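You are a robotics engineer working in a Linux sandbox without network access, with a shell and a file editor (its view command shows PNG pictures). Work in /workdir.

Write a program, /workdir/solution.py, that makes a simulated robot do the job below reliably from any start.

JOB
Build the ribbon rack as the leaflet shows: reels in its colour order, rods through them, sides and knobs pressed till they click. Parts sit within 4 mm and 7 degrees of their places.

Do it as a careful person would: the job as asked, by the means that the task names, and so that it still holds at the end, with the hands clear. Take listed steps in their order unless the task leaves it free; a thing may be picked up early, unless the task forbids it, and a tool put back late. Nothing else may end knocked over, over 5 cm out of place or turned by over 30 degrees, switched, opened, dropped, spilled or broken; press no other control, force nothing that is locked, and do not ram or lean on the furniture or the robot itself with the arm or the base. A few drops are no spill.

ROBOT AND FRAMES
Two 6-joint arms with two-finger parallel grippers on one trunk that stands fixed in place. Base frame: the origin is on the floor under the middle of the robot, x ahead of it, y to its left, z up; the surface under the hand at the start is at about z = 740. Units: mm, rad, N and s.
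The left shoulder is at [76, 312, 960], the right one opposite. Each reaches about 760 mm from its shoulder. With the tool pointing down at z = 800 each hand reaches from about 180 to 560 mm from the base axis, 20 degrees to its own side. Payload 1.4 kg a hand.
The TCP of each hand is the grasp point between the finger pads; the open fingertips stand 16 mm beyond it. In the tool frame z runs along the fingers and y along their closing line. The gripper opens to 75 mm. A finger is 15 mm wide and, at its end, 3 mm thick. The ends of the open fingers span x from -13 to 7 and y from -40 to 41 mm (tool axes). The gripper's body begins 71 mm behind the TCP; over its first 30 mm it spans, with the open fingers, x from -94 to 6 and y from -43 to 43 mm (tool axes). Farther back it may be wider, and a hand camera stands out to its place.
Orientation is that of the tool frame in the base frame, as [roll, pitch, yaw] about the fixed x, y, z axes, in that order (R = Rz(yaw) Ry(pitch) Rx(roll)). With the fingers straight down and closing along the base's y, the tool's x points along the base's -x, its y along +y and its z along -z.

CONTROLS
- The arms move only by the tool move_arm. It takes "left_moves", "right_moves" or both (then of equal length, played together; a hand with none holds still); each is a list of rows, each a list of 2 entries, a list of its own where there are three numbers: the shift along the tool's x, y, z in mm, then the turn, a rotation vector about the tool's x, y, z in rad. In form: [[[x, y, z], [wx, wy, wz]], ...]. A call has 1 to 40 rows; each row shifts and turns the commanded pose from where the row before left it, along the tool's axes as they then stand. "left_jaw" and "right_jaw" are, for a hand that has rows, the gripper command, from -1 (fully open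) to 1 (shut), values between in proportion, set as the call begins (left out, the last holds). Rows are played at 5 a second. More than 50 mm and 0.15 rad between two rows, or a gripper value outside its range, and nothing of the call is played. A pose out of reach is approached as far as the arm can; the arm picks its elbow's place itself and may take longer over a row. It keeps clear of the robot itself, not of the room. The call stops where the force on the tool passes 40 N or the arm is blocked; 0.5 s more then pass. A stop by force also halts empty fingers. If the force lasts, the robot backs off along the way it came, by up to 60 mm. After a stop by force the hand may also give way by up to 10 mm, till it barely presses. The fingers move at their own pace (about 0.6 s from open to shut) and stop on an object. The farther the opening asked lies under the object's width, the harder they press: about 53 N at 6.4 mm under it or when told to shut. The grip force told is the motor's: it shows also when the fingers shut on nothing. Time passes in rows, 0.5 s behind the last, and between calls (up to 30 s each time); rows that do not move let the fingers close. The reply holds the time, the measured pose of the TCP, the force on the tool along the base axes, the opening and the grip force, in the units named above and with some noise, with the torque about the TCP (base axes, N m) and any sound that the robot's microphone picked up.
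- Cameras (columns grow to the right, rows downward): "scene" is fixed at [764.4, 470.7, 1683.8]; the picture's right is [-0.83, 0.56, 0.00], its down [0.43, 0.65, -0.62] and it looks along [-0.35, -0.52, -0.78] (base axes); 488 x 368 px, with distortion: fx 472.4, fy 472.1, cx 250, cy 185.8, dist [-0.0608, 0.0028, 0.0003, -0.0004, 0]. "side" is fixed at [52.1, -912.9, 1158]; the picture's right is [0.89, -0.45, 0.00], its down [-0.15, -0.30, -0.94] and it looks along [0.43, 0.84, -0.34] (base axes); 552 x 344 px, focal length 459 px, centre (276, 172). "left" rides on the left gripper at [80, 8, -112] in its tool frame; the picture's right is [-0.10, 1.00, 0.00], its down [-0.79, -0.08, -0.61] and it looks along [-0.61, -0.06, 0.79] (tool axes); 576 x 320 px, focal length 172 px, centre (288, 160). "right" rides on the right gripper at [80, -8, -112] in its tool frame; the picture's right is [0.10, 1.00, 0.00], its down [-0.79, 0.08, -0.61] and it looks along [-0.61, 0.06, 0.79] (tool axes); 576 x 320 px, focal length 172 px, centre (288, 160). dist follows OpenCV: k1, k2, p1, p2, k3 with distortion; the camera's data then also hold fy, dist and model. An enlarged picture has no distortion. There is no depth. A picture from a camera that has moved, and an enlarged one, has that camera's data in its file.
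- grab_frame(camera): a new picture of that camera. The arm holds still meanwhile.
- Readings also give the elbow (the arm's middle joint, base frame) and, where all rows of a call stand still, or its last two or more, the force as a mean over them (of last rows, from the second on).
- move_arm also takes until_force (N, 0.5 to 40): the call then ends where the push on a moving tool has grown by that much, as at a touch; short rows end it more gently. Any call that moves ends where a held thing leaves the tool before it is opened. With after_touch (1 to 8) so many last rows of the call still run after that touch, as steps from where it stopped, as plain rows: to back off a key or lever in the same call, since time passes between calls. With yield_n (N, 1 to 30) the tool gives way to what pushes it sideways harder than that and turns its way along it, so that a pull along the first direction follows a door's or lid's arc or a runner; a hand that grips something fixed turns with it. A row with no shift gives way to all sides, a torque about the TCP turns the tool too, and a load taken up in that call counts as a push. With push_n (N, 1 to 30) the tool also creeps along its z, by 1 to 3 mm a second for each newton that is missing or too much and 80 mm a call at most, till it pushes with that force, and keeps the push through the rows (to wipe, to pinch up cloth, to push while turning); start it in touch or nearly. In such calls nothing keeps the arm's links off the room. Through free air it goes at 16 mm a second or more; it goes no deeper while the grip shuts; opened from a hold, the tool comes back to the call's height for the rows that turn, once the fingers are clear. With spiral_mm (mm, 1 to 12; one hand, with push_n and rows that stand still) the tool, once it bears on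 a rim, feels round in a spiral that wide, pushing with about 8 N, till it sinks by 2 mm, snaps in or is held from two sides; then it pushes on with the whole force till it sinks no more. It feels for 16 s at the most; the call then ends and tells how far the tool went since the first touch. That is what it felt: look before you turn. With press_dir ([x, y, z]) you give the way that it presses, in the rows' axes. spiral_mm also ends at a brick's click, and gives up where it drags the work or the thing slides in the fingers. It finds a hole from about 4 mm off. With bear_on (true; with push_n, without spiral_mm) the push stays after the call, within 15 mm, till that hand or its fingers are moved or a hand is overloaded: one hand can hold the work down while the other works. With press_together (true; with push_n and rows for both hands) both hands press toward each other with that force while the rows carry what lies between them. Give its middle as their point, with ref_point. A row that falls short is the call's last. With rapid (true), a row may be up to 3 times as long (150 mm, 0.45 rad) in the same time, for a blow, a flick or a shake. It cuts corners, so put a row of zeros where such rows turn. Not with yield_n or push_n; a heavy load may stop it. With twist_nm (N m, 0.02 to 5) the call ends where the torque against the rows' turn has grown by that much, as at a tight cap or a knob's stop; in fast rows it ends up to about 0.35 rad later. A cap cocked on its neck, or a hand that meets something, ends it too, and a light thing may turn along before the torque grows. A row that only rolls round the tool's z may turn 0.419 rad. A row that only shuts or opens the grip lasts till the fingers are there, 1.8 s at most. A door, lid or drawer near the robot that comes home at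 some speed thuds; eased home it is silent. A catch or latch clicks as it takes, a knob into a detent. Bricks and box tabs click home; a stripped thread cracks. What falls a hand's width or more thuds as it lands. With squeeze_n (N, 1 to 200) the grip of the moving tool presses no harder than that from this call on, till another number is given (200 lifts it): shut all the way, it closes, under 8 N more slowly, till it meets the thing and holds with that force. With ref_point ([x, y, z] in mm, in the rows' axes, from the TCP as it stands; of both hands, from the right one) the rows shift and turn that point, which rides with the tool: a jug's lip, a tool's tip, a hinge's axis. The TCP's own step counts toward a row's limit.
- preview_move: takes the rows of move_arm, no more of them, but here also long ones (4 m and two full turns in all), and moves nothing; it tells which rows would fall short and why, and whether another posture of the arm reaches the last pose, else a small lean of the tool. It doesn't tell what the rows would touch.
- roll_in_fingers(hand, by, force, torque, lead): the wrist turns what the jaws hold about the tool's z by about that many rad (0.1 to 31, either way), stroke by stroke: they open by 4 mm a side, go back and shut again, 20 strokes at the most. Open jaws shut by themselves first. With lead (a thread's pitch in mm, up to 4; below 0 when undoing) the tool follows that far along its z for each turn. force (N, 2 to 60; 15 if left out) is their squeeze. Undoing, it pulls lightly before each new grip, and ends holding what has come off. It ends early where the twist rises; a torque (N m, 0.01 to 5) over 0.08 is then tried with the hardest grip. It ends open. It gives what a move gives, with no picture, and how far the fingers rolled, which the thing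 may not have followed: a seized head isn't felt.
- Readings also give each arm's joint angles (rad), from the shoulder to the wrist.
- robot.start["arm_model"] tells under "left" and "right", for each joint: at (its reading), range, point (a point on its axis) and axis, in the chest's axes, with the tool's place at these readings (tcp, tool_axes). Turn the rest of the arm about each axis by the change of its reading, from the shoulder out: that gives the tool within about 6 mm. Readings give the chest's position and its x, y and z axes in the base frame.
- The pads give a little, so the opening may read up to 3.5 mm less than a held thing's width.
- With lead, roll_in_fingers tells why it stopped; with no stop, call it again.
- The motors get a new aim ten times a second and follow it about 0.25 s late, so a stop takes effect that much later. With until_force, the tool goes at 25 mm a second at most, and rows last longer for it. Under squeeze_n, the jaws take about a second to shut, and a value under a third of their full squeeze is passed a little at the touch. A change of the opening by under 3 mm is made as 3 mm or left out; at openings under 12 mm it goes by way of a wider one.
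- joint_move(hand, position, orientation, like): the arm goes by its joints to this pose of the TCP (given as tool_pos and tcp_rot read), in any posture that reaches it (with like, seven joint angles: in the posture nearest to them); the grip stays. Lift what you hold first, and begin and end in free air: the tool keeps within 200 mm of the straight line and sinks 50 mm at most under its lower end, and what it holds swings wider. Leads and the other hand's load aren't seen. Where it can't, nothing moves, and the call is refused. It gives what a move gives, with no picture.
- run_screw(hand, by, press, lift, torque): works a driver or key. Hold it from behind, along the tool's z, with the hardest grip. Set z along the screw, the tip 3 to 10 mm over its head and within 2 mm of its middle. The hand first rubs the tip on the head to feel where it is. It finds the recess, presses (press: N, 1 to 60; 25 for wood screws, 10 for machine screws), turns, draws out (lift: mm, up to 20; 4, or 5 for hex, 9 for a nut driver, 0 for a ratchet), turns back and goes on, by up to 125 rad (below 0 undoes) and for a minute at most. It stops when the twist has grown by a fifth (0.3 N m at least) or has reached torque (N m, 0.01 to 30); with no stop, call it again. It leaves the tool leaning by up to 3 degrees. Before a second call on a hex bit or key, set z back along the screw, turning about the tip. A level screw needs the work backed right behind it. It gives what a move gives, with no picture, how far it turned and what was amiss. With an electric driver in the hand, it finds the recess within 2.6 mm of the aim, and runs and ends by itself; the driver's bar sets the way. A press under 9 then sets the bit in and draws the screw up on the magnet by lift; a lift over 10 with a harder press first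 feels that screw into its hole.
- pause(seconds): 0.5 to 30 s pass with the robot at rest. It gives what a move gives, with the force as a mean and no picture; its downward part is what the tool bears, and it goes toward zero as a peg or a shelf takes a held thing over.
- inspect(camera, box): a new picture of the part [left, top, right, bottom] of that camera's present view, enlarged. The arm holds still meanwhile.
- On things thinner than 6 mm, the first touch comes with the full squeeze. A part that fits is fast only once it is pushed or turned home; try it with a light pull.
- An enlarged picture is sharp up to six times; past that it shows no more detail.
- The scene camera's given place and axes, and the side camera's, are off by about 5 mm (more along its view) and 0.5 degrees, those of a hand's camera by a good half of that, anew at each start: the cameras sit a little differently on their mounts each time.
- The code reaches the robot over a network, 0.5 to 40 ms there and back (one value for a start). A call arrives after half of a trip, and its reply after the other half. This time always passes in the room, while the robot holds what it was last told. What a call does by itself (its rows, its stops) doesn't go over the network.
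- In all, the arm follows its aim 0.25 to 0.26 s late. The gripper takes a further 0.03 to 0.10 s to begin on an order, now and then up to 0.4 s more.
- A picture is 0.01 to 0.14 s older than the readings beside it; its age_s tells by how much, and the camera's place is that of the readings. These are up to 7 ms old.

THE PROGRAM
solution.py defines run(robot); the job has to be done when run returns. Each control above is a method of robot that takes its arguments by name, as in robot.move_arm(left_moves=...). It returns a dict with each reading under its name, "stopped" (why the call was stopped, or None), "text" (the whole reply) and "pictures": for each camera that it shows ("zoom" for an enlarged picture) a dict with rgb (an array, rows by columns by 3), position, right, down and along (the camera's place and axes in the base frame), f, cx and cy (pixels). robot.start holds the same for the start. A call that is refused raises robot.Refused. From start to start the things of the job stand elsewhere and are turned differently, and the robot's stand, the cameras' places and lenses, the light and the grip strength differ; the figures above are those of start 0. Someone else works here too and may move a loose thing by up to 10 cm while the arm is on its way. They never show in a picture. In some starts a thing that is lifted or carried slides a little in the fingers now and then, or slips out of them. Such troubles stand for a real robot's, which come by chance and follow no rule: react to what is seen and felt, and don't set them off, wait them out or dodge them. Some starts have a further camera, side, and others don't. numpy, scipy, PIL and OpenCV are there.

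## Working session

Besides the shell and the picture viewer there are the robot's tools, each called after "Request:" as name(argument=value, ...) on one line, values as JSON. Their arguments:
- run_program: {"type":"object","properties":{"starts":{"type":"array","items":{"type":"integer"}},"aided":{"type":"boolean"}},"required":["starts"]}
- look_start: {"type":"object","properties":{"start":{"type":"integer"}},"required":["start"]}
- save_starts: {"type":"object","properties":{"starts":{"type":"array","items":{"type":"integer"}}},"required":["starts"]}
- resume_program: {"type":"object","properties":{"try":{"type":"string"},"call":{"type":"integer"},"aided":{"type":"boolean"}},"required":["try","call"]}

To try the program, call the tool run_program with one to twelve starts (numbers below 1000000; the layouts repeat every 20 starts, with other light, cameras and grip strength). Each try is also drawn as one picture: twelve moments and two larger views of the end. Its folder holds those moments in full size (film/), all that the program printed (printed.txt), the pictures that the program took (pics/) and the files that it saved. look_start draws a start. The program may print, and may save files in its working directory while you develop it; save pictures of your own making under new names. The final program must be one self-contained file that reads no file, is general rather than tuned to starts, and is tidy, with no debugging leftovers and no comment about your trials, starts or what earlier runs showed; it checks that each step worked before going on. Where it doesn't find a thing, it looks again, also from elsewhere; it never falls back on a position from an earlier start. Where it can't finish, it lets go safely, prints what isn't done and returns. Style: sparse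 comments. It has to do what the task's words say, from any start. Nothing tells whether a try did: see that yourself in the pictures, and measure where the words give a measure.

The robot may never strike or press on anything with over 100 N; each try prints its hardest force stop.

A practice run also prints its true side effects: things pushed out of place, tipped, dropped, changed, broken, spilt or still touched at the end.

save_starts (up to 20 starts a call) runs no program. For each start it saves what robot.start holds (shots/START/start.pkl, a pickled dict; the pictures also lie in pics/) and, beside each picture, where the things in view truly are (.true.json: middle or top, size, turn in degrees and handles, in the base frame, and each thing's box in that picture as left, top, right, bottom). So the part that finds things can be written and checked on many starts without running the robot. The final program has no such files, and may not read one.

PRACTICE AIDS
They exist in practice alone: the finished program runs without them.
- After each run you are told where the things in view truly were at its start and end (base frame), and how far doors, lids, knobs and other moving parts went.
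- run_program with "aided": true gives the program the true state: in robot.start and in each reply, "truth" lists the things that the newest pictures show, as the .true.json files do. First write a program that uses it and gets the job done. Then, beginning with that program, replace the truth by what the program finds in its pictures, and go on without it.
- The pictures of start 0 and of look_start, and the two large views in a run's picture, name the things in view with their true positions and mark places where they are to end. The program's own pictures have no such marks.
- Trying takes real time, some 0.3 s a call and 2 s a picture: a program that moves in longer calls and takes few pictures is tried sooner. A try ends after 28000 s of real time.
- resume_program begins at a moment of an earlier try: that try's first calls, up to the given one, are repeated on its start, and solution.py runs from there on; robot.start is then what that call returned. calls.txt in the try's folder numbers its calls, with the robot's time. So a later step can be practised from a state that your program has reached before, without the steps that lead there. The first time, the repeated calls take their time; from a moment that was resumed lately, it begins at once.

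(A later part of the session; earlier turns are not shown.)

```bash
cd /workdir && cat src/f_arm.py src/g_cell.py
```

```text
class Snag(Exception):
    """A step did not work out."""


class Arm:
    """One arm: where its tool truly is, and how to get it to a place in spite of friction, play and sag.

    The true pose differs from the read one by a model (joint zeros, play, flex, a shift, the tool's seat and
    a local rest) that a Kalman filter learns from the hand camera.
    """

    ZERO, PLAY, FLEX, SHIFT, SEAT, REST = (slice(a, b) for a, b in ((0, 6), (6, 12), (12, 18), (18, 21), (21, 27), (27, 33)))
    DOUBT = np.r_[[0.06] * 6, 0.003, 0.001, 0.001, [0.003] * 3, 0, 0.003, 0.004, [0.015] * 3, [18] * 3,
                  [1.5] * 3, [0.008] * 3, [1.0] * 3, [0.005] * 3]
    STIFFNESS = np.array([80, 80, 80, 10, 10, 10]) * 1e3
    DRAG_BY_WEIGHT = np.array([[0, -2.7, -1.6, 0, -7, 0], [0, 1.9, 1.4, 0, -7, 0]]) / 1000
    DRAG_BY_SIDE = np.array([0, -4, -3.7, 2, 2, 0]) / 1000

    def __init__(self, name, reply, kit):
        self.name, self.kit = name, kit
        self.chain = Chain(reply["arm_model"][name], inv(kit) @ pose(reply["chest position"], np.transpose(reply["chest axes"])))
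        self.x, self.P = np.zeros(33), np.diag(self.DOUBT ** 2)
        self.x[self.PLAY] = 0.003, 0.001, 0.001, 0.004, 0.004, 0.004
        self.friction = np.array([[-9, -9, -14, -20, -19, -14], [8, 8, 7, 20, 19, 14]]) / 1000
        self.stiction = np.zeros((2, 6))
        self.slack, self.heading, self.run, self.q = np.zeros(6), np.zeros(6), np.zeros(6), self.chain.at
        self.read(reply)
        self.aim, self.slack = self.q.copy(), np.zeros(6)
        self.mount = inv(self.read_pose) @ inv(kit) @ camera_pose(reply["pictures"][name])
        self.fingers = [Body("finger", finger_solids(g), pose()) for g in (-1, 1)]
        self.palm = Body("palm", palm_solids() + camera_solids(self.mount[1, 3]), pose())
        lengths = np.linalg.norm(np.diff(self.chain.point[1:4], axis=0), axis=1)
        self.links = [Body("link", [cylinder(2, (-35, n + 35), 42, PLASTIC, edges=False)], pose()) for n in (*lengths, 74)]
        self.load, self.grip, self.width = None, None, 0

    def read(self, reply):
        told = {key: np.array(reply[f"{self.name}_{key}"], float) for key in ("tool_pos", "tcp_rot", "joint angles", "wrist_force")}
        self.read_pose = inv(self.kit) @ pose(told["tool_pos"], Rotation.from_euler("xyz", told["tcp_rot"]).as_matrix())
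        self.force, self.opening = told["wrist_force"] @ self.kit[:3, :3], float(reply[self.name + "_opening"])
        q = told["joint angles"][self.chain.used]
        T, J, _ = self.chain.forward(q)
        weight = np.r_[[100.0] * 3, [1e6] * 3]
        q = q + np.linalg.solve((J.T * weight) @ J + 5e6 * np.eye(6), (J.T * weight) @ gap(T, self.read_pose))
        self.moved, self.q = q - self.q, q
        self.slack = np.clip(self.slack + self.moved / self.play, -1, 1)
        keep = np.exp(-np.abs(self.moved).sum() / 1.2)
        self.stiction *= keep
        self.x[self.REST] *= keep
        self.P[self.REST] *= keep
        self.P[:, self.REST] *= keep
        self.P[self.REST, self.REST] += np.diag(self.DOUBT[self.REST] ** 2) * (1.01 - keep ** 2)

    @property
    def play(self):
        return np.maximum(self.x[self.PLAY], 0.0008)

    @property
    def posture(self):
        return self.q - self.play * self.slack

    @property
    def tool(self):
        return self.forward(self.posture)[0]

    def forward(self, posture):
        T, J, points = self.chain.forward(posture + self.x[self.ZERO] + self.x[self.FLEX] * self.chain.weight(posture))
        T = nudged(T @ nudged(np.eye(4), self.x[self.SEAT]), self.x[self.REST] + np.r_[self.x[self.SHIFT], 0, 0, 0])
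        return T, J, points + self.x[self.SHIFT]

    def inverse(self, T, near=None):
        """Postures that truly put the tool at T, and how far they stay from the joints' ends (below 0: out of reach)."""
        T = nudged(T, -self.x[self.REST] - np.r_[self.x[self.SHIFT], 0, 0, 0]) @ inv(nudged(np.eye(4), self.x[self.SEAT]))
        u, reached = self.chain.inverse(T, near)
        q = u - self.x[self.ZERO]
        for _ in range(2):
            q = u - self.x[self.ZERO] - self.x[self.FLEX] * self.chain.weight(q)
        room = np.minimum(q - self.chain.range[:, 0] - (0, 0, 0.4, 0, 0, 0), self.chain.range[:, 1] - q).min(-1)
        return q, np.where(reached, room - 0.06, -1)

    def hand(self, tool=None, opening=None):
        """The hand's bodies, placed at that pose."""
        self.palm.T = self.tool if tool is None else tool
        for g, finger in zip((-0.5, 0.5), self.fingers):
            finger.T = self.palm.T @ pose(EY * g * (self.opening if opening is None else opening))
        return self.fingers + [self.palm]

    def limb(self, posture=None):
        """The links' bodies, placed at that posture."""
        tool, _, points = self.forward(self.posture if posture is None else posture)
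        joints = [*points[1:4], apply(tool, (-45, 0, -166))]
        for link, a, b in zip(self.links, joints, joints[1:]):
            link.T = pose(a, swing(EZ, b - a))
        return self.links

    def slopes(self):
        T, J, _ = self.forward(self.posture)
        return np.hstack([J, -J * self.slack, J * self.chain.weight(self.q), np.eye(6, 3), np.kron(np.eye(2), T[:3, :3]), np.eye(6)])

    def doubt(self):
        """Covariance of the camera's pose."""
        H = lever(self.tool[:3, :3] @ self.mount[:3, 3]) @ self.slopes()
        return H @ self.P @ H.T

    def learn(self, eye, covariance):
        """Take in where the camera was seen to be."""
        A = lever(-eye[:3, :3] @ self.mount[:3, :3].T @ self.mount[:3, 3])
        noise = A @ covariance @ A.T + np.diag([0.1] * 3 + [0.001] * 3) ** 2
        before = self.x.copy()
        for _ in range(3):
            H = self.slopes()
            gain = self.P @ H.T @ np.linalg.inv(H @ self.P @ H.T + noise)
            self.x = before + gain @ (gap(self.tool, eye @ inv(self.mount)) + H @ (self.x - before))
        self.P = self.P - gain @ H @ self.P
        self.P = (self.P + self.P.T) / 2

    def drag(self, q):
        """How far each joint trails its command at these angles, going down and going up."""
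        laden = bool(self.load) and self.load.kind == "side"
        return self.friction + self.stiction + self.DRAG_BY_WEIGHT * self.chain.weight(q)[..., None, :] + self.DRAG_BY_SIDE * laden

    def aims(self, path):
        """Joint commands that lead each joint by its friction and play along a path of postures."""
        out, at, aim, self.run = [], self.posture, self.aim, np.zeros(6)
        for step, (down, up) in zip(path, self.drag(np.array(path))):
            way = np.sign(step - at) * (np.abs(step - at) > 3e-4)
            aim = np.where(way == 0, aim, step + self.play * way + np.where(way > 0, up, down))
            self.run = np.where(way == 0, self.run, self.run * (way == self.heading) + np.abs(step - at))
            at, self.heading = np.where(way == 0, at, step), np.where(way == 0, self.heading, way)
            out.append(aim)
        return np.clip(out, *(self.chain.range + (0.004, -0.004)).T)

    def note_drag(self):
        """Learn how far each joint trails its command, for good and for the moment, from those that have just made a run."""
        down, up = self.drag(self.q)
        change = (self.aim - self.q - np.where(self.heading > 0, up, down)) * (self.run > 0.007)
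        change = np.clip(change, -0.01, 0.01) * np.where(self.heading > 0, [[0.4], [1]], [[1], [0.4]])
        self.friction += 0.08 * change
        self.stiction += 0.35 * change
        self.slack, self.run = np.where(self.run > 0.007, self.heading, self.slack), np.zeros(6)

    def note_touch(self):
        """A push on the hand bends the arm in ways that the readings miss."""
        self.P[self.REST, self.REST] += np.diag(self.DOUBT[self.REST] ** 2) * 0.5

    def braces(self, way, point, forces):
        """Joint commands under which the hand, where it stands, pushes that way at that point with these forces."""
        T, J, _ = self.forward(self.posture)
        strain = np.outer(forces, np.r_[way, np.cross(point - T[:3, 3], way)] @ J / self.STIFFNESS)
        down, up = self.drag(self.q)
        friction = np.maximum(up - down, 0.004) / 2
        return self.q + (down + up) / 2 + strain + friction * np.tanh(strain / friction)

    def rows(self, aims):
        T = self.chain.forward(np.vstack([self.aim, aims]))[0]
        steps = inv(T[:-1]) @ T[1:]
        return np.stack([steps[:, :3, 3], rotvec(steps[:, :3, :3])], 1)
MAT_HEIGHT, WIDEST = 750, 75
DOWN = turn(EY, 180)
STEADY = spread((1, 1, 0.02), (0.0003, 0.0003, 0.012))


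def ease(n):
    return (1 - np.cos(np.pi * np.arange(1, n + 1) / n)) / 2


class Cell:
    """The robot and what it knows of the kit, all in the kit's frame."""

    def __init__(self, robot):
        self.robot, self.parts, self.clicks = robot, kit_bodies(), 0
        self.built, self.lost, self.moved, self.suspects, self.shares = [], [], set(), set(), {}
        self.base, self.things = self.parts["base"], list(self.parts.values())[1:]
        self.kit, eye = self.find_kit()
        self.scene = Eye(eye)
        self.arms = [Arm(name, robot.start, self.kit) for name in ("left", "right")]
        easel = [(x, y, z) for x, z in ((200, -10), (340, 250), (480, 250), (480, -10)) for y in (-350, 350)]
        self.trunk = Body("trunk", [box((-150, 180), (-450, 450), (790, 885), PLASTIC, edges=False)], inv(self.kit))
        self.keep_out = [self.trunk, Body("leaflet", [hull(easel, WHITE, edges=False)], pose()),
                         Body("column", [box((-150, 60), (-60, 60), (885, 1500), PLASTIC, edges=False)], inv(self.kit))]

    def find_kit(self):
        picture = self.robot.start["pictures"]["scene"]
        for _ in range(3):
            kit, eye, score = find_kit(picture, list(self.parts.values()), MAT_HEIGHT)
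            if score > 0.45:
                return kit, eye
            picture = self.robot.grab_frame(camera="scene")["pictures"]["scene"]
        raise Snag("the kit is not in sight")

    def other(self, arm):
        return self.arms[arm is self.arms[0]]

    def call(self, control, **settings):
        try:
            reply = getattr(self.robot, control)(**settings)
        except self.robot.Refused as refusal:
            raise Snag(f"{control} was refused: {refusal}")
        self.clicks += any(word in line for line in reply["text"].splitlines() if "heard" in line for word in ("snap", "click"))
        for arm in self.arms:
            arm.read(reply)
            if arm.load:
                arm.load.T = arm.tool @ arm.grip
        return reply

    # Seeing

    def picture(self, camera, eye, at=None, zoom=1):
        if zoom == 1:
            return View(self.robot.grab_frame(camera=camera)["pictures"][camera], eye)
        whole = View(self.robot.start["pictures"][camera], eye)
        half = np.rint(whole.size / zoom / 2)
        middle = np.rint(np.clip(whole.project(at)[0], half, whole.size - half))
        box = [int(v) for v in np.r_[middle - half, middle + half]]
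        return View(self.robot.inspect(camera=camera, box=box)["pictures"]["zoom"], eye)

    def scenery(self):
        return list(self.parts.values()) + [b for arm in self.arms for b in arm.hand() + arm.limb()[:2]]

    def view_from(self, arm, at=None, zoom=1):
        """A picture from the hand with the camera's true place, if that can be found from the things that it shows."""
        eye = Eye(arm.tool @ arm.mount)
        view, bodies = self.picture(arm.name, eye, at, zoom), self.scenery()
        riding = arm.hand() + ([arm.load] if arm.load else [])
        anchors = [b for b in self.parts.values() if all(b is not a.load for a in self.arms)]
        doubt = np.sqrt(np.diag(arm.doubt()))
        for wide in (2 * doubt[3:].max() + doubt[:3].max() / 150, 0.15):
            if wide * view.f > 6:
                locate(view, bodies, anchors, min(wide, 0.16), riding)
            sets, _ = fit([view], bodies, anchors, {eye: spread(5, 0.03)}, WIDE, dict.fromkeys(riding, eye))
            if agreement(sets) > 0.4:
                return view
        if arm.load:
            arm.load.T = arm.tool @ arm.grip

    def look(self, arm, loose=(), at=None, zoom=1, both=False):
        """Learn from the hand's camera, or from both, where the hands and the `loose` bodies (body -> information) are.

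        Returns how well the pictures bear out each of these bodies.
        """
        loose, views, other = dict(loose), {arm: self.view_from(arm, at, zoom) or self.view_from(arm)}, self.other(arm)
        if not views[arm]:
            raise Snag(f"the {arm.name} hand does not know its way")
        if both and (view := self.view_from(other, at, np.clip(norm(apply(other.tool, other.mount[:3, 3]) - at) / 100, 1, 6))):
            views[other] = view
        riding = {b: self.base for b in self.built}
        for a, view in views.items():
            riding.update(dict.fromkeys(a.fingers + [a.palm] + ([a.load] if a.load else []), view.eye))
        wanted = [self.parts["mat"], self.base, *(b for b in self.built if b.kind == "side"), *loose]
        bodies = list(self.parts.values()) + [b for a in self.arms for b in a.fingers + [a.palm] + a.links[:2]]
        free = {**{v.eye: spread(3, 0.02) for v in views.values()}, self.base: STEADY, **loose}
        sets, C = fit(list(views.values()), bodies, wanted, free, WIDE, riding)
        for a, view in views.items():
            if a.load:
                a.grip = a.mount @ inv(view.eye.T) @ a.load.T
            a.learn(view.eye.T, C[view.eye])
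            if a.load:
                a.load.T = a.tool @ a.grip
        return {body: agreement(sets, [body], 0.6) for body in [self.base, *loose]}

    def seat_camera(self, arm):
        """Find how the camera truly sits on the hand, from the fingers that it sees."""
        information = spread(4, 0.003)
        backdrop = Body("backdrop", [box((-5e3, 5e3), (-5e3, 5e3), (300, 400), (190, 190, 190), edges=False)], pose())
        for opening in (30, WIDEST):
            self.jaws(arm, opening)
            eye = Eye(arm.mount)
            view = self.picture(arm.name, eye, (0, 0, -10), 2)
            sets, C = fit([view], arm.hand(pose()) + [backdrop], arm.fingers, {eye: information}, ((20, (12, 8)),) + WIDE)
            if agreement(sets) > 0.3:
                arm.mount, information = eye.T, np.linalg.inv(C[eye] + np.diag([0.3] * 3 + [0.002] * 3) ** 2)

    # Moving

    def play(self, aims, free=True, **settings):
        """Play joint commands (arm -> rows of angles), in as many rows and calls as the robot needs."""
        strides = [(np.linalg.norm(arm.rows(a), axis=2) / (46, 0.14)).max(1) for arm, a in aims.items()]
        cuts = np.max(strides, 0).astype(int) + 1
        aims = {arm: np.vstack([np.linspace(p, q, n + 1)[1:] for p, q, n in zip(np.vstack([arm.aim, a]), a, cuts)])
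                for arm, a in aims.items()}
        for i in range(0, cuts.sum(), 40):
            reply = self.call("move_arm", **{arm.name + "_moves": arm.rows(a[i:i + 40]).tolist() for arm, a in aims.items()}, **settings)
            for arm, a in aims.items():
                arm.aim = a[i:i + 40][-1]
            if reply["stopped"] or "out of reach" in reply["text"]:
                short = max(np.abs(arm.aim - arm.q).max() for arm in aims)
                for arm in aims:
                    self.relax(arm)
                if reply["stopped"] or short > 0.1:
                    raise Snag("a move was cut short: " + str(reply["stopped"] or "out of reach"))
        for arm in aims:
            arm.note_drag() if free else arm.note_touch()
        return reply

    def relax(self, arm):
        """Tell the arm to be where it is, which also makes its command known again."""
        T = self.kit @ arm.chain.forward(arm.q)[0]
        arm.aim = arm.q.copy()
        self.call("joint_move", hand=arm.name, position=T[:3, 3].tolist(),
                  orientation=Rotation.from_matrix(T[:3, :3]).as_euler("xyz").tolist(),
                  like=np.insert(arm.q, 2, 0).tolist())

    def jaws(self, arm, opening, squeeze=200, rows=3):
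        self.play({arm: np.array([arm.aim] * rows)}, False, squeeze_n=squeeze,
                  **{arm.name + "_jaw": float(np.clip(1 - 2 * opening / WIDEST, -1, 1))})

    def line(self, arm, stops, pace):
        """Postures that lead the tool straight from stop to stop, at `pace` mm a row."""
        poses = []
        for a, b in zip([arm.tool, *stops], stops):
            d = gap(a, b)
            poses.append(nudged(a, ease(int(max(norm(d[:3]), 120 * norm(d[3:])) * 1.4 / pace) + 2)[:, None] * d))
        path, room = arm.inverse(np.concatenate(poses), arm.posture)
        if room.min() < -0.3:
            raise Snag(f"the {arm.name} hand cannot get there")
        return path

    def glide(self, arm, *stops, pace=12, free=True):
        self.play({arm: arm.aims(self.line(arm, stops, pace))}, free)

    def steer(self, arm, goal, point, slack):
        """Glide to the goal, and aim beyond it along the axes in which a point of the tool ends more than `slack` off."""
        beyond = np.zeros(3)
        for _ in range(4):
            self.glide(arm, nudged(goal, beyond), pace=3, free=False)
            miss = apply(goal, point) - apply(arm.tool, point)
            if (np.abs(miss) < slack).all():
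                return True
            beyond = np.clip(beyond + 0.7 * miss * (np.abs(miss) > slack), -7, 7)
        return False

    def run_up(self, arm, goal, back):
        """Back off and come in again: joints with friction make no small steps, but they end a run well."""
        (end, start), room = arm.inverse(np.array([goal, nudged(goal, back)]), arm.posture)
        if room.min() < -0.3:
            raise Snag(f"the {arm.name} hand cannot get there")
        lead, miss = start - end, end - arm.posture
        idle = np.abs(lead) < 0.008
        right = idle & (np.abs(miss) < (0.0008, 0.001, 0.001, 0.002, 0.002, 0.004))
        way = np.where(arm.heading == 0, np.sign(miss), arm.heading)
        share = np.array([1, 1, 0.8, 0.6, 0.4, 0.2, 0])[:, None]
        path = end + np.where(idle, -0.012 * way * np.maximum(share - 0.3, 0) / 0.7, lead * share)
        self.play({arm: arm.aims(np.where(right, arm.posture, path))})

    def settle(self, arm, goal, back, tolerance, point=(0, 0, 0), tries=6):
        """Bring a point of the tool to its place within the tolerance, which is tighter across `back` than along it."""
        for _ in range(tries):
            miss = apply(goal, point) - apply(arm.tool, point)
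            along = miss @ unit(back)
            if max(norm(miss - along * unit(back)), abs(along) / 2.5, 50 * norm(gap(arm.tool, goal)[3:])) < tolerance:
                return True
            self.run_up(arm, goal, back)
        return False

    def press(self, pushes, forces=(8, 14, 19, 23, 27, 30)):
        """Push ever harder (arm -> direction and point) till there is a click, then ease off; a stop eases off too."""
        steps = {arm: arm.braces(*push, forces) for arm, push in pushes.items()}
        with contextlib.suppress(Snag):
            for i in range(len(forces)):
                if not self.clicks:
                    self.play({arm: np.linspace(arm.aim, steps[arm][i], 4)[1:] for arm in pushes}, False)
            for _ in range(2):
                self.play({arm: np.linspace(arm.aim, arm.q, 3)[1:] for arm in pushes}, False)
        return self.clicks > 0

    def fixtures(self, but):
        return [b for b in self.parts.values() if b is not but and b not in self.lost] + self.keep_out

    def obstacles(self, arm):
        return self.fixtures(arm.load) + self.other(arm).hand() + self.other(arm).limb()

    def room_at(self, arm, posture, obstacles, opening=None, limit=20):
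        """The gap between the arm with its load and all else."""
        tool = arm.forward(posture)[0]
        moving = arm.hand(tool, opening) + arm.limb(posture)[1:]
        if arm.load:
            arm.load.T = tool @ arm.grip
            moving.append(arm.load)
        least = clearance(moving, obstacles, limit)
        if arm.load:
            arm.load.T = arm.tool @ arm.grip
        return least

    def raised(self, arm, posture, height):
        tool = arm.forward(posture)[0]
        if tool[2, 3] >= height:
            return posture
        inward = unit((arm.chain.point[0] - tool[:3, 3]) * (1, 1, 0))
        up = nudged(tool, (height - tool[2, 3]) * EZ + np.outer((0, 20, 40, 80, -20, -50), inward))
        postures, room = arm.inverse(up, posture)
        return postures[(room > 0).argmax()]

    def travel(self, arm, end):
        """Go to a posture by the lowest way that keeps clear of everything."""
        obstacles = self.obstacles(arm)
        margin = 9 + 1.5 * np.sqrt(np.diag(arm.doubt())[:3].max())
        ends = [self.room_at(arm, p, obstacles, limit=margin) for p in (arm.posture, end)]
        best = None
        for height in (0, 100, 125, 150, 180, 220, 270):
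            stops = [arm.posture, self.raised(arm, arm.posture, height), self.raised(arm, end, height), end]
            path = []
            for a, b in zip(stops, stops[1:]):
                reach = np.abs((b - a) * (500, 500, 400, 300, 300, 250)).max()
                path += list(a + ease(int(reach / 25) + 2)[:, None] * (b - a)) if reach > 1 else []
            if not path:
                return
            points = arm.forward(np.array([arm.posture] + path))[0][:, :3, 3]
            needs = np.minimum(margin, np.min([e - 1.5 + 0.1 * np.linalg.norm(points[1:] - p, axis=1)
                                               for e, p in zip(ends, points[[0, -1]])], 0))
            lack = max(need - self.room_at(arm, p, obstacles, limit=margin) for p, need in zip(path, needs))
            if best is None or lack < best[0] - 1:
                best = lack, path
            if lack <= 0:
                break
        if best[0] > margin - 3:
            raise Snag(f"the {arm.name} arm has no clear way")
        self.play({arm: arm.aims(best[1])})

    def park(self, arm):
        """Take the arm out of the way, with its camera on the rack."""
        out = 1 if arm.name == "left" else -1
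        spot = apply(inv(self.kit), (270, out * 420, 990))
        pitch, roll, yaw = lattice(range(10, 41, 10), range(0, 41, 10), range(0, 61, 15)).T
        tools = pose(spot, self.kit[:3, :3].T) @ turn(EY, -pitch) @ turn(EX, -out * roll) @ turn(EZ, -out * yaw) @ DOWN
        sight = unit((inv(tools @ arm.mount) @ np.r_[self.base.at + 60 * EZ, 1])[:, :3])
        postures, room = arm.inverse(tools)
        aside = np.maximum(np.abs(sight[:, 0]) - 0.5, 0) + np.maximum(sight[:, 1] + 0.15, 0)
        posture = postures[np.argmin(1000 * (aside + np.maximum(0.1 - room, 0)) + np.hypot(pitch, roll) + yaw / 3)]
        if np.abs(posture - arm.posture).max() > 0.3:
            self.travel(arm, posture)
```

```bash
cd /workdir && cat src/h_plan.py src/i_a_find.py src/i_b_handle.py
```

```text
def grasps(width, spots, yaws, axis, tilts, pad):
    """Widths and tool poses in a part's frame: over each spot, turned and tilted, with that spot at `pad` in the tool's axes."""
    return [(width, pose(s) @ turn(axis, t) @ turn(EZ, yaw) @ DOWN @ pose(-np.array(pad))) for s in spots for yaw in yaws for t in tilts]


class Kind:
    """How parts of one kind are taken.

    `core` spans the point, line or plane that comes to lie midway between the pads, `turns` are the rotations under
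    which such a part stays the same, and `rough` grasps only serve to move it.
    """

    def __init__(self, squeeze, care, core, turns, fine, rough):
        self.squeeze, self.care, self.core = squeeze, care, core
        self.turns, self.fine, self.round = np.array(turns), len(fine), len(turns) > 4
        self.widths, self.holds = (np.array(a) for a in zip(*fine, *rough))


SPINS, HALVES, MIDDLE = turn(EY, np.arange(0, 360, 10)), turn(EZ, [0, 180]), [(0, 0, 0)]
KINDS = dict(
    reel=Kind(20, 2, 0, [s @ h for s in SPINS for h in HALVES], grasps(54, MIDDLE, [90], EX, range(-49, 50, 7), (-2, 0, 2)),
              grasps(54, MIDDLE, [90], EX, (-56, -41, 41, 56), (0, 0, 12))
              + grasps(21.4, [(0, 0, 12)], [0], EX, [0], (-2, 0, 2))),
    side=Kind(200, 1.5, EX + EZ, HALVES, grasps(11.7, [(0, 0, 54)], [0], EY, range(-40, 41, 8), (-2, 0, 0)),
              grasps(8, [(0, 0, 81.2)], [90], EX, (-45, -54), (3.5, 0, 13.2))),
    rail=Kind(200, 1.2, EY, [h @ f for h in HALVES for f in turn(EY, [0, 180])],
              grasps(21.5, MIDDLE, [90], EX, range(-36, 37, 12), (-2, 0, 7)) + grasps(21.5, MIDDLE, [90], EX, range(-36, 37, 12), (-1, 0, 12)),
              [(w, turn(EY, roll) @ g) for roll in (-28, -14, 0, 14, 28)
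               for w, g in grasps(21.5, np.outer((-45, 0, 45), EY), [90], EX, (-24, 0, 24), (0, 0, 13))]),
    rod=Kind(200, 0.8, EY, SPINS, grasps(21.8, [(0, 8.6, 0)], [-90], EX, [-45], (0, 0, 14)),
             grasps(21.8, [(0, 8, 0)], [-90, 90], EX, [-25, 0, 25], (0, 0, 12))
             + grasps(9.9, np.outer((-35, -75), EY), [-90, 90], EX, [0, 30, -30], (0, 0, 14.5))),
    knob=Kind(200, 0.8, EY, SPINS, grasps(21.8, [(0, -2.3, 1.3)], [90], EX, [45], (0, 0, 14)),
              grasps(21.8, MIDDLE, [-90, 90], EX, [-54, -36, -15, 15, 36, 54], (0, 0, 14))))
Carry = namedtuple("Carry", "cost arm width tool rest", defaults=(np.inf, None, None, None, None))
SPARE = 12


def upright(part, T):
    """The same pose of a round part, spun so that its own z points up."""
    if not KINDS[part.kind].round:
        return T
    return T @ turn(EY, np.degrees(np.arctan2(T[2, 0], T[2, 2])))


def lifted(T):
    return nudged(T, np.outer((0, 25, 60), EZ))


def let_down(part, T):
    """The way down to a rest. A flat rail that is held askew is let go as a finger meets the mat."""
    return lifted(nudged(T, 10 * (part.kind == "rail") * EZ))


class Holds:
    """The ways in which one arm can hold a part at the first of the poses `stops` and take it through the others."""

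    def __init__(self, arm, part, stops, obstacles, spare=SPARE, fine=False):
        kind, held = KINDS[part.kind], arm.load is part
        self.arm, self.obstacles, self.spare, self.way = arm, obstacles, spare, np.array(stops) @ inv(stops[0])
        self.widths, holds = ([arm.width], inv(arm.grip)[None]) if held else (kind.widths, kind.holds)
        self.leeway = 1.5 * held
        self.tools = upright(part, stops[0]) @ kind.turns @ holds[:, None]
        tilt = np.arccos(np.clip(-self.tools[..., 2, 2], -1, 1))
        level = np.abs(self.tools[..., 2, 1])
        self.cost = np.where(tilt < 1.05 + 0.15 * held, (tilt / 0.6) ** 2 + (level / 0.4) ** 2, np.inf)
        self.cost[kind.fine:] += np.inf if fine else 1
        self.postures = np.zeros(self.cost.shape + (len(stops), 6))
        for i, offset in enumerate(self.way):
            live = np.isfinite(self.cost)
            if live.any():
                q, room = arm.inverse(offset @ self.tools[live], self.postures[live, i - 1] if i else None)
                strain = (np.maximum(1.15 - q[:, 2], 0) / 0.3) ** 2 + (np.maximum(0.2 - room, 0) / 0.15) ** 2
                self.cost[live] += np.where(room > -0.08 * held, strain / len(stops), np.inf)
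                self.postures[live, i] = q
        self.checked = {}

    def room(self, hold, k):
        arm, width = self.arm, self.widths[hold]
        least = clearance(arm.hand(self.tools[hold, k], width)[:2], self.obstacles, 7.5) + 0.5
        for offset, posture in zip(self.way, self.postures[hold, k]):
            if least > 0:
                *fingers, palm = arm.hand(offset @ self.tools[hold, k], min(width + self.spare, WIDEST))
                least = clearance(fingers, self.obstacles, least)
                least = clearance([palm] + arm.limb(posture)[1:], self.obstacles, least + 7) - 7
        return least + self.leeway

    def best(self, hold):
        """Cost and tool pose of the best clear way to use this grasp."""
        if hold not in self.checked:
            found = np.inf, None
            for k in np.argsort(self.cost[hold]):
                if self.cost[hold, k] >= found[0]:
                    break
                room = self.room(hold, k)
                if room > 1.5:
                    found = min(found, (self.cost[hold, k] + 4 / room, self.tools[hold, k]), key=lambda f: f[0])
            self.checked[hold] = found
        return self.checked[hold]


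def best_carry(sources, goals):
    """Of the arms' holds at two places, the cheapest pair with one arm and one grasp."""
    bounds = [(a.cost[j].min() + b.cost[j].min(), j, a, b) for a in sources for b in goals if a.arm is b.arm for j in range(len(a.cost))]
    best = Carry()
    for bound, j, a, b in sorted(bounds, key=lambda x: x[0]):
        if bound >= best.cost:
            break
        if np.isfinite(b.best(j)[0]) and a.best(j)[0] + b.best(j)[0] < best.cost:
            best = Carry(a.best(j)[0] + b.best(j)[0], a.arm, a.widths[j], a.best(j)[1])
    return best


def handiest(cell, spots):
    """The order of these places by how easily both arms reach them."""
    return np.argsort(np.linalg.norm((apply(cell.kit, spots)[:, :2] - (400, 0)) * (1, 0.7), axis=1))


def stands_free(cell, part, T, coming=()):
    """Whether the part would leave room for a hand at that pose."""
    mat, trial = cell.parts["mat"], copy.copy(part)
    trial.T = T
    others = [b for b in cell.parts.values() if b not in (part, mat, *cell.lost)] + list(coming)
    return ((ground(apply(T, part.skin) * (1.03, 1, 1)) == 0).all()
            and clearance([trial], others, 16) >= 16 and clearance([trial], [cell.base], 42) >= 42)


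def rests(cell, part, coming=()):
    """Free places where a part may wait to be taken anew, the handiest first."""
    trial, blocks = copy.copy(part), Body("blocks", cell.parts["mat"].solids[2:], pose())
    if part.kind == "reel":
        poses = pose([(x, y, 27) for x, y in CRADLES.values()])
    else:
        lying = dict(rod=pose((0, 50, 10.7)) @ turn(EX, 2.3), knob=pose(10.9 * EZ), rail=pose(5.8 * EZ), side=pose(12.3 * EZ))[part.kind]
        spots = lattice((-90, -45, 0, 35, 70, 115, 150), np.arange(-345, 346, 38.3), [0])
        poses = (pose(spots)[:, None] @ turn(EZ, np.arange(0, 360 if KINDS[part.kind].round else 180, 45)) @ lying).reshape(-1, 4, 4)
    for trial.T in poses[handiest(cell, (poses @ np.r_[part.middle, 1])[:, :3])]:
        if stands_free(cell, part, trial.T, coming) and (part.kind == "reel" or clearance([trial], [blocks], 5) >= 5):
            yield trial.T


def plan_carry(cell, part, stops, arms, coming=()):
    """The next carry: straight to the poses `stops`, or first to a rest. The bodies `coming` will be there by then."""
    now = cell.fixtures(part)
    later = now + list(coming)
    goals = [Holds(arm, part, stops, later, 8, True) for arm in arms]
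    sources = [Holds(arm, part, cell.way_out(part), now) for arm in cell.arms]
    finishers = [goal.arm for goal in goals if np.isfinite(goal.cost.min())]
    options = [best_carry([Holds(arm, part, cell.way_out(part), later) for arm in arms] if coming else sources, goals)]

    def add_rests(onward):
        for T in itertools.islice(rests(cell, part, coming), 250):
            second = onward([Holds(arm, part, lifted(T), later) for arm in finishers]).cost
            if second + 3 < options[0].cost:
                first = best_carry(sources, [Holds(arm, part, let_down(part, T), now) for arm in cell.arms])
                if first.arm:
                    options.append(first._replace(cost=max(first.cost, second) + 0.2 * min(first.cost, second) + 3, rest=T))
            if len(options) > 7:
                break

    if options[0].cost > min(goal.cost.min() for goal in goals) + 8:
        add_rests(lambda there: best_carry(there, goals))
    if not options[-1].arm:
        add_rests(lambda there: best_carry(there, there))
    if not options[-1].arm:
        raise Snag(f"there is no way to take the {part.name}")
    return min(options, key=lambda o: o.cost)
class Finder(Cell):
    """Noticing what is not where it should be, and finding it."""

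    def in_rack(self, part, point=(0, 0, 0)):
        return apply(inv(self.base.T) @ part.T, point)

    def on_axle(self, part):
        x, y, z = self.in_rack(part)
        along = abs(part.T[:3, 1] @ self.base.T[:3, 1]) > 0.9
        return part.kind in ("rod", "knob") and along and max(abs(abs(x) - ROW), abs(z - AXLE), abs(y - 60) - 163) < 10

    def way_out(self, part):
        """The poses through which a part comes free: along its axle if it sits on one, else upwards."""
        if self.on_axle(part):
            out = self.base.T[:3, 1] * (max(230 - self.in_rack(part)[1], 5) if part.kind == "rod" else -25)
            return nudged(part.T, [0 * out, out / 2, out, out + 25 * EZ])
        return lifted(part.T)

    def overlook(self, arm, y, height, yaw=0):
        shoulder, spot = arm.chain.point[0], np.array([0, y, height])
        bearing = np.degrees(np.arctan2(*(spot - shoulder)[1::-1]))
        tools = pose(spot) @ turn(EZ, bearing) @ turn(EY, np.array([-15, -30, -45])) @ turn(EZ, yaw) @ DOWN
        postures, room = arm.inverse(tools)
        self.travel(arm, postures[(room > 0).argmax()])

    def wake(self, arm):
        """Show the arm the kit from well above, so that it learns its own errors."""
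        y = arm.chain.point[0, 1]
        self.overlook(arm, np.clip(y, -330, 330), 200)
        self.seat_camera(arm)
        self.look(arm)
        self.overlook(arm, y / 2, 150, 50 * np.sign(y))
        self.look(arm)
        self.park(arm)

    def overview(self):
        views = {"scene": self.picture("scene", self.scene), **{arm.name: self.view_from(arm) for arm in self.arms}}
        return {camera: view for camera, view in views.items() if view}

    def close_ups(self, views, at, reach):
        shots = []
        for camera, view in views.items():
            uv, z = view.project(at)
            if z > 40 and view.inside(uv):
                shots.append(self.picture(camera, view.eye, at, np.clip(view.size[1] * z / view.f / (2.6 * reach + 50), 1, 6)))
        return shots

    def guesses(self, views, part):
        """Places to look at closely, each with a function from the close-ups to likely poses of the part."""
        T, others = part.T, [b for b in self.scenery() if b is not part] + [self.trunk]
        yield part.centre, lambda shots: [T]
        if part is self.base:
            steps = np.arange(-120, 121, 3)
            moves = (pose(lattice(steps, steps, [0]))[:, None] @ turns_about(part.at, np.outer(np.arange(-0.5, 0.51, 0.05), EZ))).reshape(-1, 4, 4)
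            scores = sum(scan(Edges(v, self.scenery(), [part, *self.built]), moves, most=150) for v in views.values())
            for i in peaks(scores, moves[:, :3, 3], 12, 3):
                yield apply(moves[i] @ T, part.middle), lambda shots: [moves[i] @ T]
        else:
            for spot in likely_spots(views.values(), others, part, 6):
                yield spot, lambda shots: likely_poses(shots, others, part, spot, 5)

    def find(self, part):
        """Look for the part from one pair of places after another; tell whether it was found."""
        riders, start, best = self.built if part is self.base else [], part.T, (0, part.T)
        information = spread((8, 8, 0.02), (0.0003, 0.0003, 0.1)) if part is self.base else spread(4, 0.1)
        for y in (None, 300, 110):
            for arm, side in zip(self.arms, (1, -1)):
                self.park(arm) if y is None else self.overlook(arm, side * y, 210)
            views = self.overview()
            for i, (spot, poses) in enumerate(self.guesses(views, part)):
                shots = self.close_ups(views, spot, part.reach * (1.4 if i else 1))
                score = refit(shots, self.scenery(), part, poses(shots), information, riders) if shots else 0
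                best = max(best, (score, part.T), key=lambda b: b[0])
                move([part, *riders], start @ inv(part.T))
                if score > 0.58:
                    break
            if best[0] > 0.42:
                move([part, *riders], best[1] @ inv(part.T))
                self.moved.add(part)
                return True
        return False

    def missing(self):
        """The loose parts that the scene camera shows much less well in their places than it did."""
        view = self.picture("scene", self.scene)
        sets, _ = fit([view], self.scenery(), list(self.parts.values()), {self.scene: spread(0.5, 0.001)}, NARROW)
        held = [arm.load for arm in self.arms] + self.built + self.lost
        robot = [b for arm in self.arms for b in arm.hand() + arm.limb()] + self.keep_out[::2]
        shares = {part: agreement(sets, [part], 0.6) for part in self.things if part not in held
                  and min(b.distance(np.linspace(part.centre, self.scene.T[:3, 3], 80), 25) for b in robot) >= 25}
        return {part: share for part, share in shares.items() if share < min(0.35, self.shares.get(part, 1) - 0.15)}

    def survey(self):
        """Find anew whatever has been dropped or moved."""
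        if not (self.lost or self.suspects or self.missing()):
            return
        for arm in self.arms:
            self.park(arm)
        missing = self.missing()
        for part in self.things:
            if part in self.lost or part in self.suspects or part in missing:
                before = part.T
                if not self.find(part):
                    raise Snag(f"the {part.name} is not to be found")
                self.lost = [p for p in self.lost if p is not part]
                self.suspects.discard(part)
                self.shares[part] = missing.get(part, 1) if norm(part.at - before[:3, 3]) < 3 else 1

    def find_in_hand(self, arm):
        """Find the load anew, where it has slid or turned between the pads; tell whether it has."""
        part, views = arm.load, {a.name: view for a in self.arms if (view := self.view_from(a))}
        if arm.name not in views:
            return False
        tool, steps, found = views[arm.name].eye.T @ inv(arm.mount), np.arange(-18, 19, 1.5), []
        bodies = [*self.parts.values(), *self.other(arm).hand(), *arm.hand(tool)]
        shots = self.close_ups(views, apply(tool @ arm.grip, part.middle), part.reach)

        def pivot(degrees):
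            return tool @ pose(8 * EZ) @ turn(EY, degrees) @ pose(-8 * EZ) @ inv(tool)

        shifts = (pose(lattice(steps, [0], steps) @ tool[:3, :3].T)[:, None] @ pivot(np.arange(-8, 9, 2))).reshape(-1, 4, 4)
        for angle in range(-90, 91, 18):
            part.T = pivot(angle) @ tool @ arm.grip
            scores = sum(scan(Edges(view, bodies, [part]), shifts, 2.5, 120) for view in shots)
            found.append((scores.max() - abs(angle) / 1000, shifts[scores.argmax()] @ part.T))
        information = in_axes(tool, spread((3, 0.5, 3), (0.03, 0.1, 0.03)))
        present = refit(shots, bodies, part, [tool @ arm.grip], in_axes(tool, spread(0.5, 0.01)))
        starts = [tool @ arm.grip] + [T for _, T in sorted(found, key=lambda f: -f[0])[:3]]
        slid = refit(shots, bodies, part, starts, information) > max(0.45, present + 0.12)
        if slid:
            arm.grip = inv(tool) @ part.T
        part.T = arm.tool @ arm.grip
        return slid
STORED, LOOSE = spread((4, 4, 0.2), (0.01, 0.005, 0.1)), spread((4, 4, 1), (0.04, 0.04, 0.1))


def unspun(part, before, after):
    """The pose `after`, less any spin since `before` that a round part cannot show."""
    return pose(after[:3, 3], swing(before[:3, 1], after[:3, 1]) @ before[:3, :3]) if KINDS[part.kind].round else after


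def centred(part, grip):
    """The part's pose in the hand with the pads bearing on it from both sides."""
    core = apply(inv(grip), 8 * EZ) * KINDS[part.kind].core
    return nudged(grip, -apply(grip, core)[1] * EY)


class Handler(Finder):
    """Taking, holding and letting go of parts."""

    def hover(self, arm, tool, way=EZ, least=40):
        """Travel to the first roomy pose on the way back from `tool`."""
        obstacles, options = self.obstacles(arm), []
        for back in range(least, 125, 12):
            posture, room = arm.inverse(nudged(tool, back * way))
            if room > -0.1:
                options.append((self.room_at(arm, posture, obstacles, limit=12), -back, posture))
                if options[-1][0] >= 12:
                    break
        if not options:
            raise Snag(f"the {arm.name} hand cannot get there")
        self.travel(arm, max(options, key=lambda o: o[:2])[2])

    def look_at(self, arm, part, zoom=1, least=0.2):
        before = part.T
        if self.look(arm, {part: LOOSE if part in self.moved else STORED}, part.centre, zoom)[part] < least:
            part.T = before
            self.suspects.add(part)
            raise Snag(f"the {part.name} is not where it was")
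        part.T = unspun(part, before, part.T)

    def pick(self, part, carry):
        arm, grip = carry.arm, inv(carry.tool) @ part.T

        def above(height):
            return nudged(part.T @ inv(grip), height * EZ)

        self.park(self.other(arm))
        arm.width = carry.width
        self.jaws(arm, arm.width + SPARE)
        self.hover(arm, carry.tool)
        self.look_at(arm, part, least=0.2 if part in self.moved else 0.33)
        near = next((h for h in range(18, 60, 4) if clearance(arm.hand(above(h), 0)[:2], [part], 3) >= 3), 60)
        self.glide(arm, above(near))
        self.look_at(arm, part, 2)
        self.settle(arm, above(near), 10 * EZ, 2.5)
        self.glide(arm, above(1), pace=8)
        self.settle(arm, above(0), 10 * EZ, KINDS[part.kind].care, tries=3)
        self.grasp(arm, part.kind)
        arm.load, arm.grip = part, inv(arm.tool) @ part.T
        self.moved.add(part)
        self.look_held(arm, part.centre, turns=0.05)
        self.draw_out(arm)

    def grasp(self, arm, kind):
        self.jaws(arm, 0, KINDS[kind].squeeze, 6)
        if arm.opening > arm.width + 4:
            self.jaws(arm, arm.width + SPARE)
            self.run_up(arm, nudged(arm.tool, 2 * EZ), 10 * EZ)
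            self.jaws(arm, 0, KINDS[kind].squeeze, 6)
        if abs(arm.opening - arm.width) > 4:
            raise Snag(f"the grip on the {kind} missed")

    def draw_out(self, arm):
        self.glide(arm, *self.way_out(arm.load)[1:] @ inv(arm.grip), free=False)

    def look_held(self, arm, at, zoom=2, both=False, turns=(0.015, 0.05, 0.015), least=0.4):
        """Look at the load as well, and search the hand for it where the pictures agree by less than `least`."""
        part, before = arm.load, arm.grip
        if arm.opening < arm.width - 4:
            raise Snag(f"the {part.name} has slipped out")
        for again in (False, True):
            arm.grip = centred(part, arm.grip)
            part.T = arm.tool @ arm.grip
            seen = self.look(arm, {part: in_axes(arm.tool, spread((1.5, 0.5, 1.5), turns))}, at, zoom, both)
            if again or seen[part] > least or not self.find_in_hand(arm):
                break
        arm.grip = unspun(part, before, arm.grip)
        part.T = arm.tool @ arm.grip
        if (np.linalg.norm(gap(before, arm.grip).reshape(2, 3), axis=1) > (9, 0.17)).any():
            raise Snag(f"the {part.name} has shifted in the hand")
        return seen

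    def holding(self, arm, tool, T):
        """The pose nearest to `tool` in which the hand has its load at T."""
        kind, now = KINDS[arm.load.kind], (tool @ arm.grip)[:3, :3]
        if kind.round:
            way = np.sign(now[:, 1] @ T[:3, 1]) if arm.load.kind == "reel" else 1
            return pose(T[:3, 3], swing(now[:, 1], way * T[:3, 1]) @ now) @ inv(arm.grip)
        return max(T @ kind.turns, key=lambda S: np.trace(S[:3, :3].T @ now)) @ inv(arm.grip)

    def aim(self, arm, stops, spare):
        """If the present grip serves for these poses of the load: a function from such a pose to the tool's."""
        tool = Holds(arm, arm.load, stops, self.fixtures(arm.load), spare).best(0)[1]
        return None if tool is None else lambda T: self.holding(arm, tool, T)

    def release(self, arm, back=55 * EZ):
        arm.load = None
        self.jaws(arm, arm.width + 10)
        self.glide(arm, nudged(arm.tool, back))

    def put_down(self, arm, rest=None, coming=()):
        """Set the load down at that rest, or at the first that the grip serves for."""
        part = arm.load
        self.park(self.other(arm))
        for T in itertools.chain([] if rest is None else [rest], rests(self, part, coming)):
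            goal = self.aim(arm, let_down(part, T), 10)
            if goal:
                break
        else:
            return self.shed(arm)
        self.hover(arm, goal(T), least=30)
        self.look_held(arm, part.centre, 1, least=0.55)
        self.glide(arm, goal(nudged(T, 11 * EZ)), pace=8)
        self.look_held(arm, part.centre, 1)
        self.settle(arm, goal(nudged(T, 11 * EZ)), 10 * EZ, 1.5, arm.grip[:3, 3], 3)
        self.glide(arm, goal(nudged(T, -2 * EZ)), pace=4, free=False)
        self.look_held(arm, part.centre, 1)
        part.T = pose(np.r_[part.at[:2], T[2, 3]], (goal(T) @ arm.grip)[:3, :3])
        self.release(arm)
        self.look_at(arm, part)

    def shed(self, arm):
        """Lay the load on a free patch of the mat, however it hangs in the hand."""
        part, mat = arm.load, self.parts["mat"]
        obstacles = [b for b in self.obstacles(arm) if b is not mat] + [Body("blocks", mat.solids[2:], mat.T)]
        points = np.vstack([apply(b.T, b.skin) for b in arm.hand(pose())] + [apply(arm.grip, part.skin)])
        yaw, pitch = lattice(range(0, 360, 45), range(-60, 61, 20)).T
        tools = turn(EZ, yaw) @ turn(EY, pitch) @ DOWN
        middles = (tools @ arm.grip @ np.r_[part.middle, 1])[:, :3] * (1, 1, 0)
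        tools = nudged(tools, -middles - np.outer((tools[:, 2, :3] @ points.T).min(1), EZ))
        tools = tools[np.argsort((tools @ arm.grip @ np.r_[part.middle, 1])[:, 2] + np.abs(pitch) / 10)]
        spots = lattice(range(-80, 151, 33), range(-360, 361, 40), [0])
        for choice, spot in itertools.product(np.split(tools, (8, 24)), spots[handiest(self, spots)]):
            options = nudged(choice, spot)
            for tool, posture, room in zip(options, *arm.inverse(nudged(options, 2 * EZ))):
                if room > 0 and stands_free(self, part, tool @ arm.grip) and self.room_at(arm, posture, obstacles, arm.width + 10, 12) >= 12:
                    self.hover(arm, tool)
                    self.glide(arm, nudged(tool, -2 * EZ), pace=4, free=False)
                    self.lost.append(part)
                    self.release(arm)
                    return self.survey()
        raise Snag(f"there is no place for the {part.name}")
```

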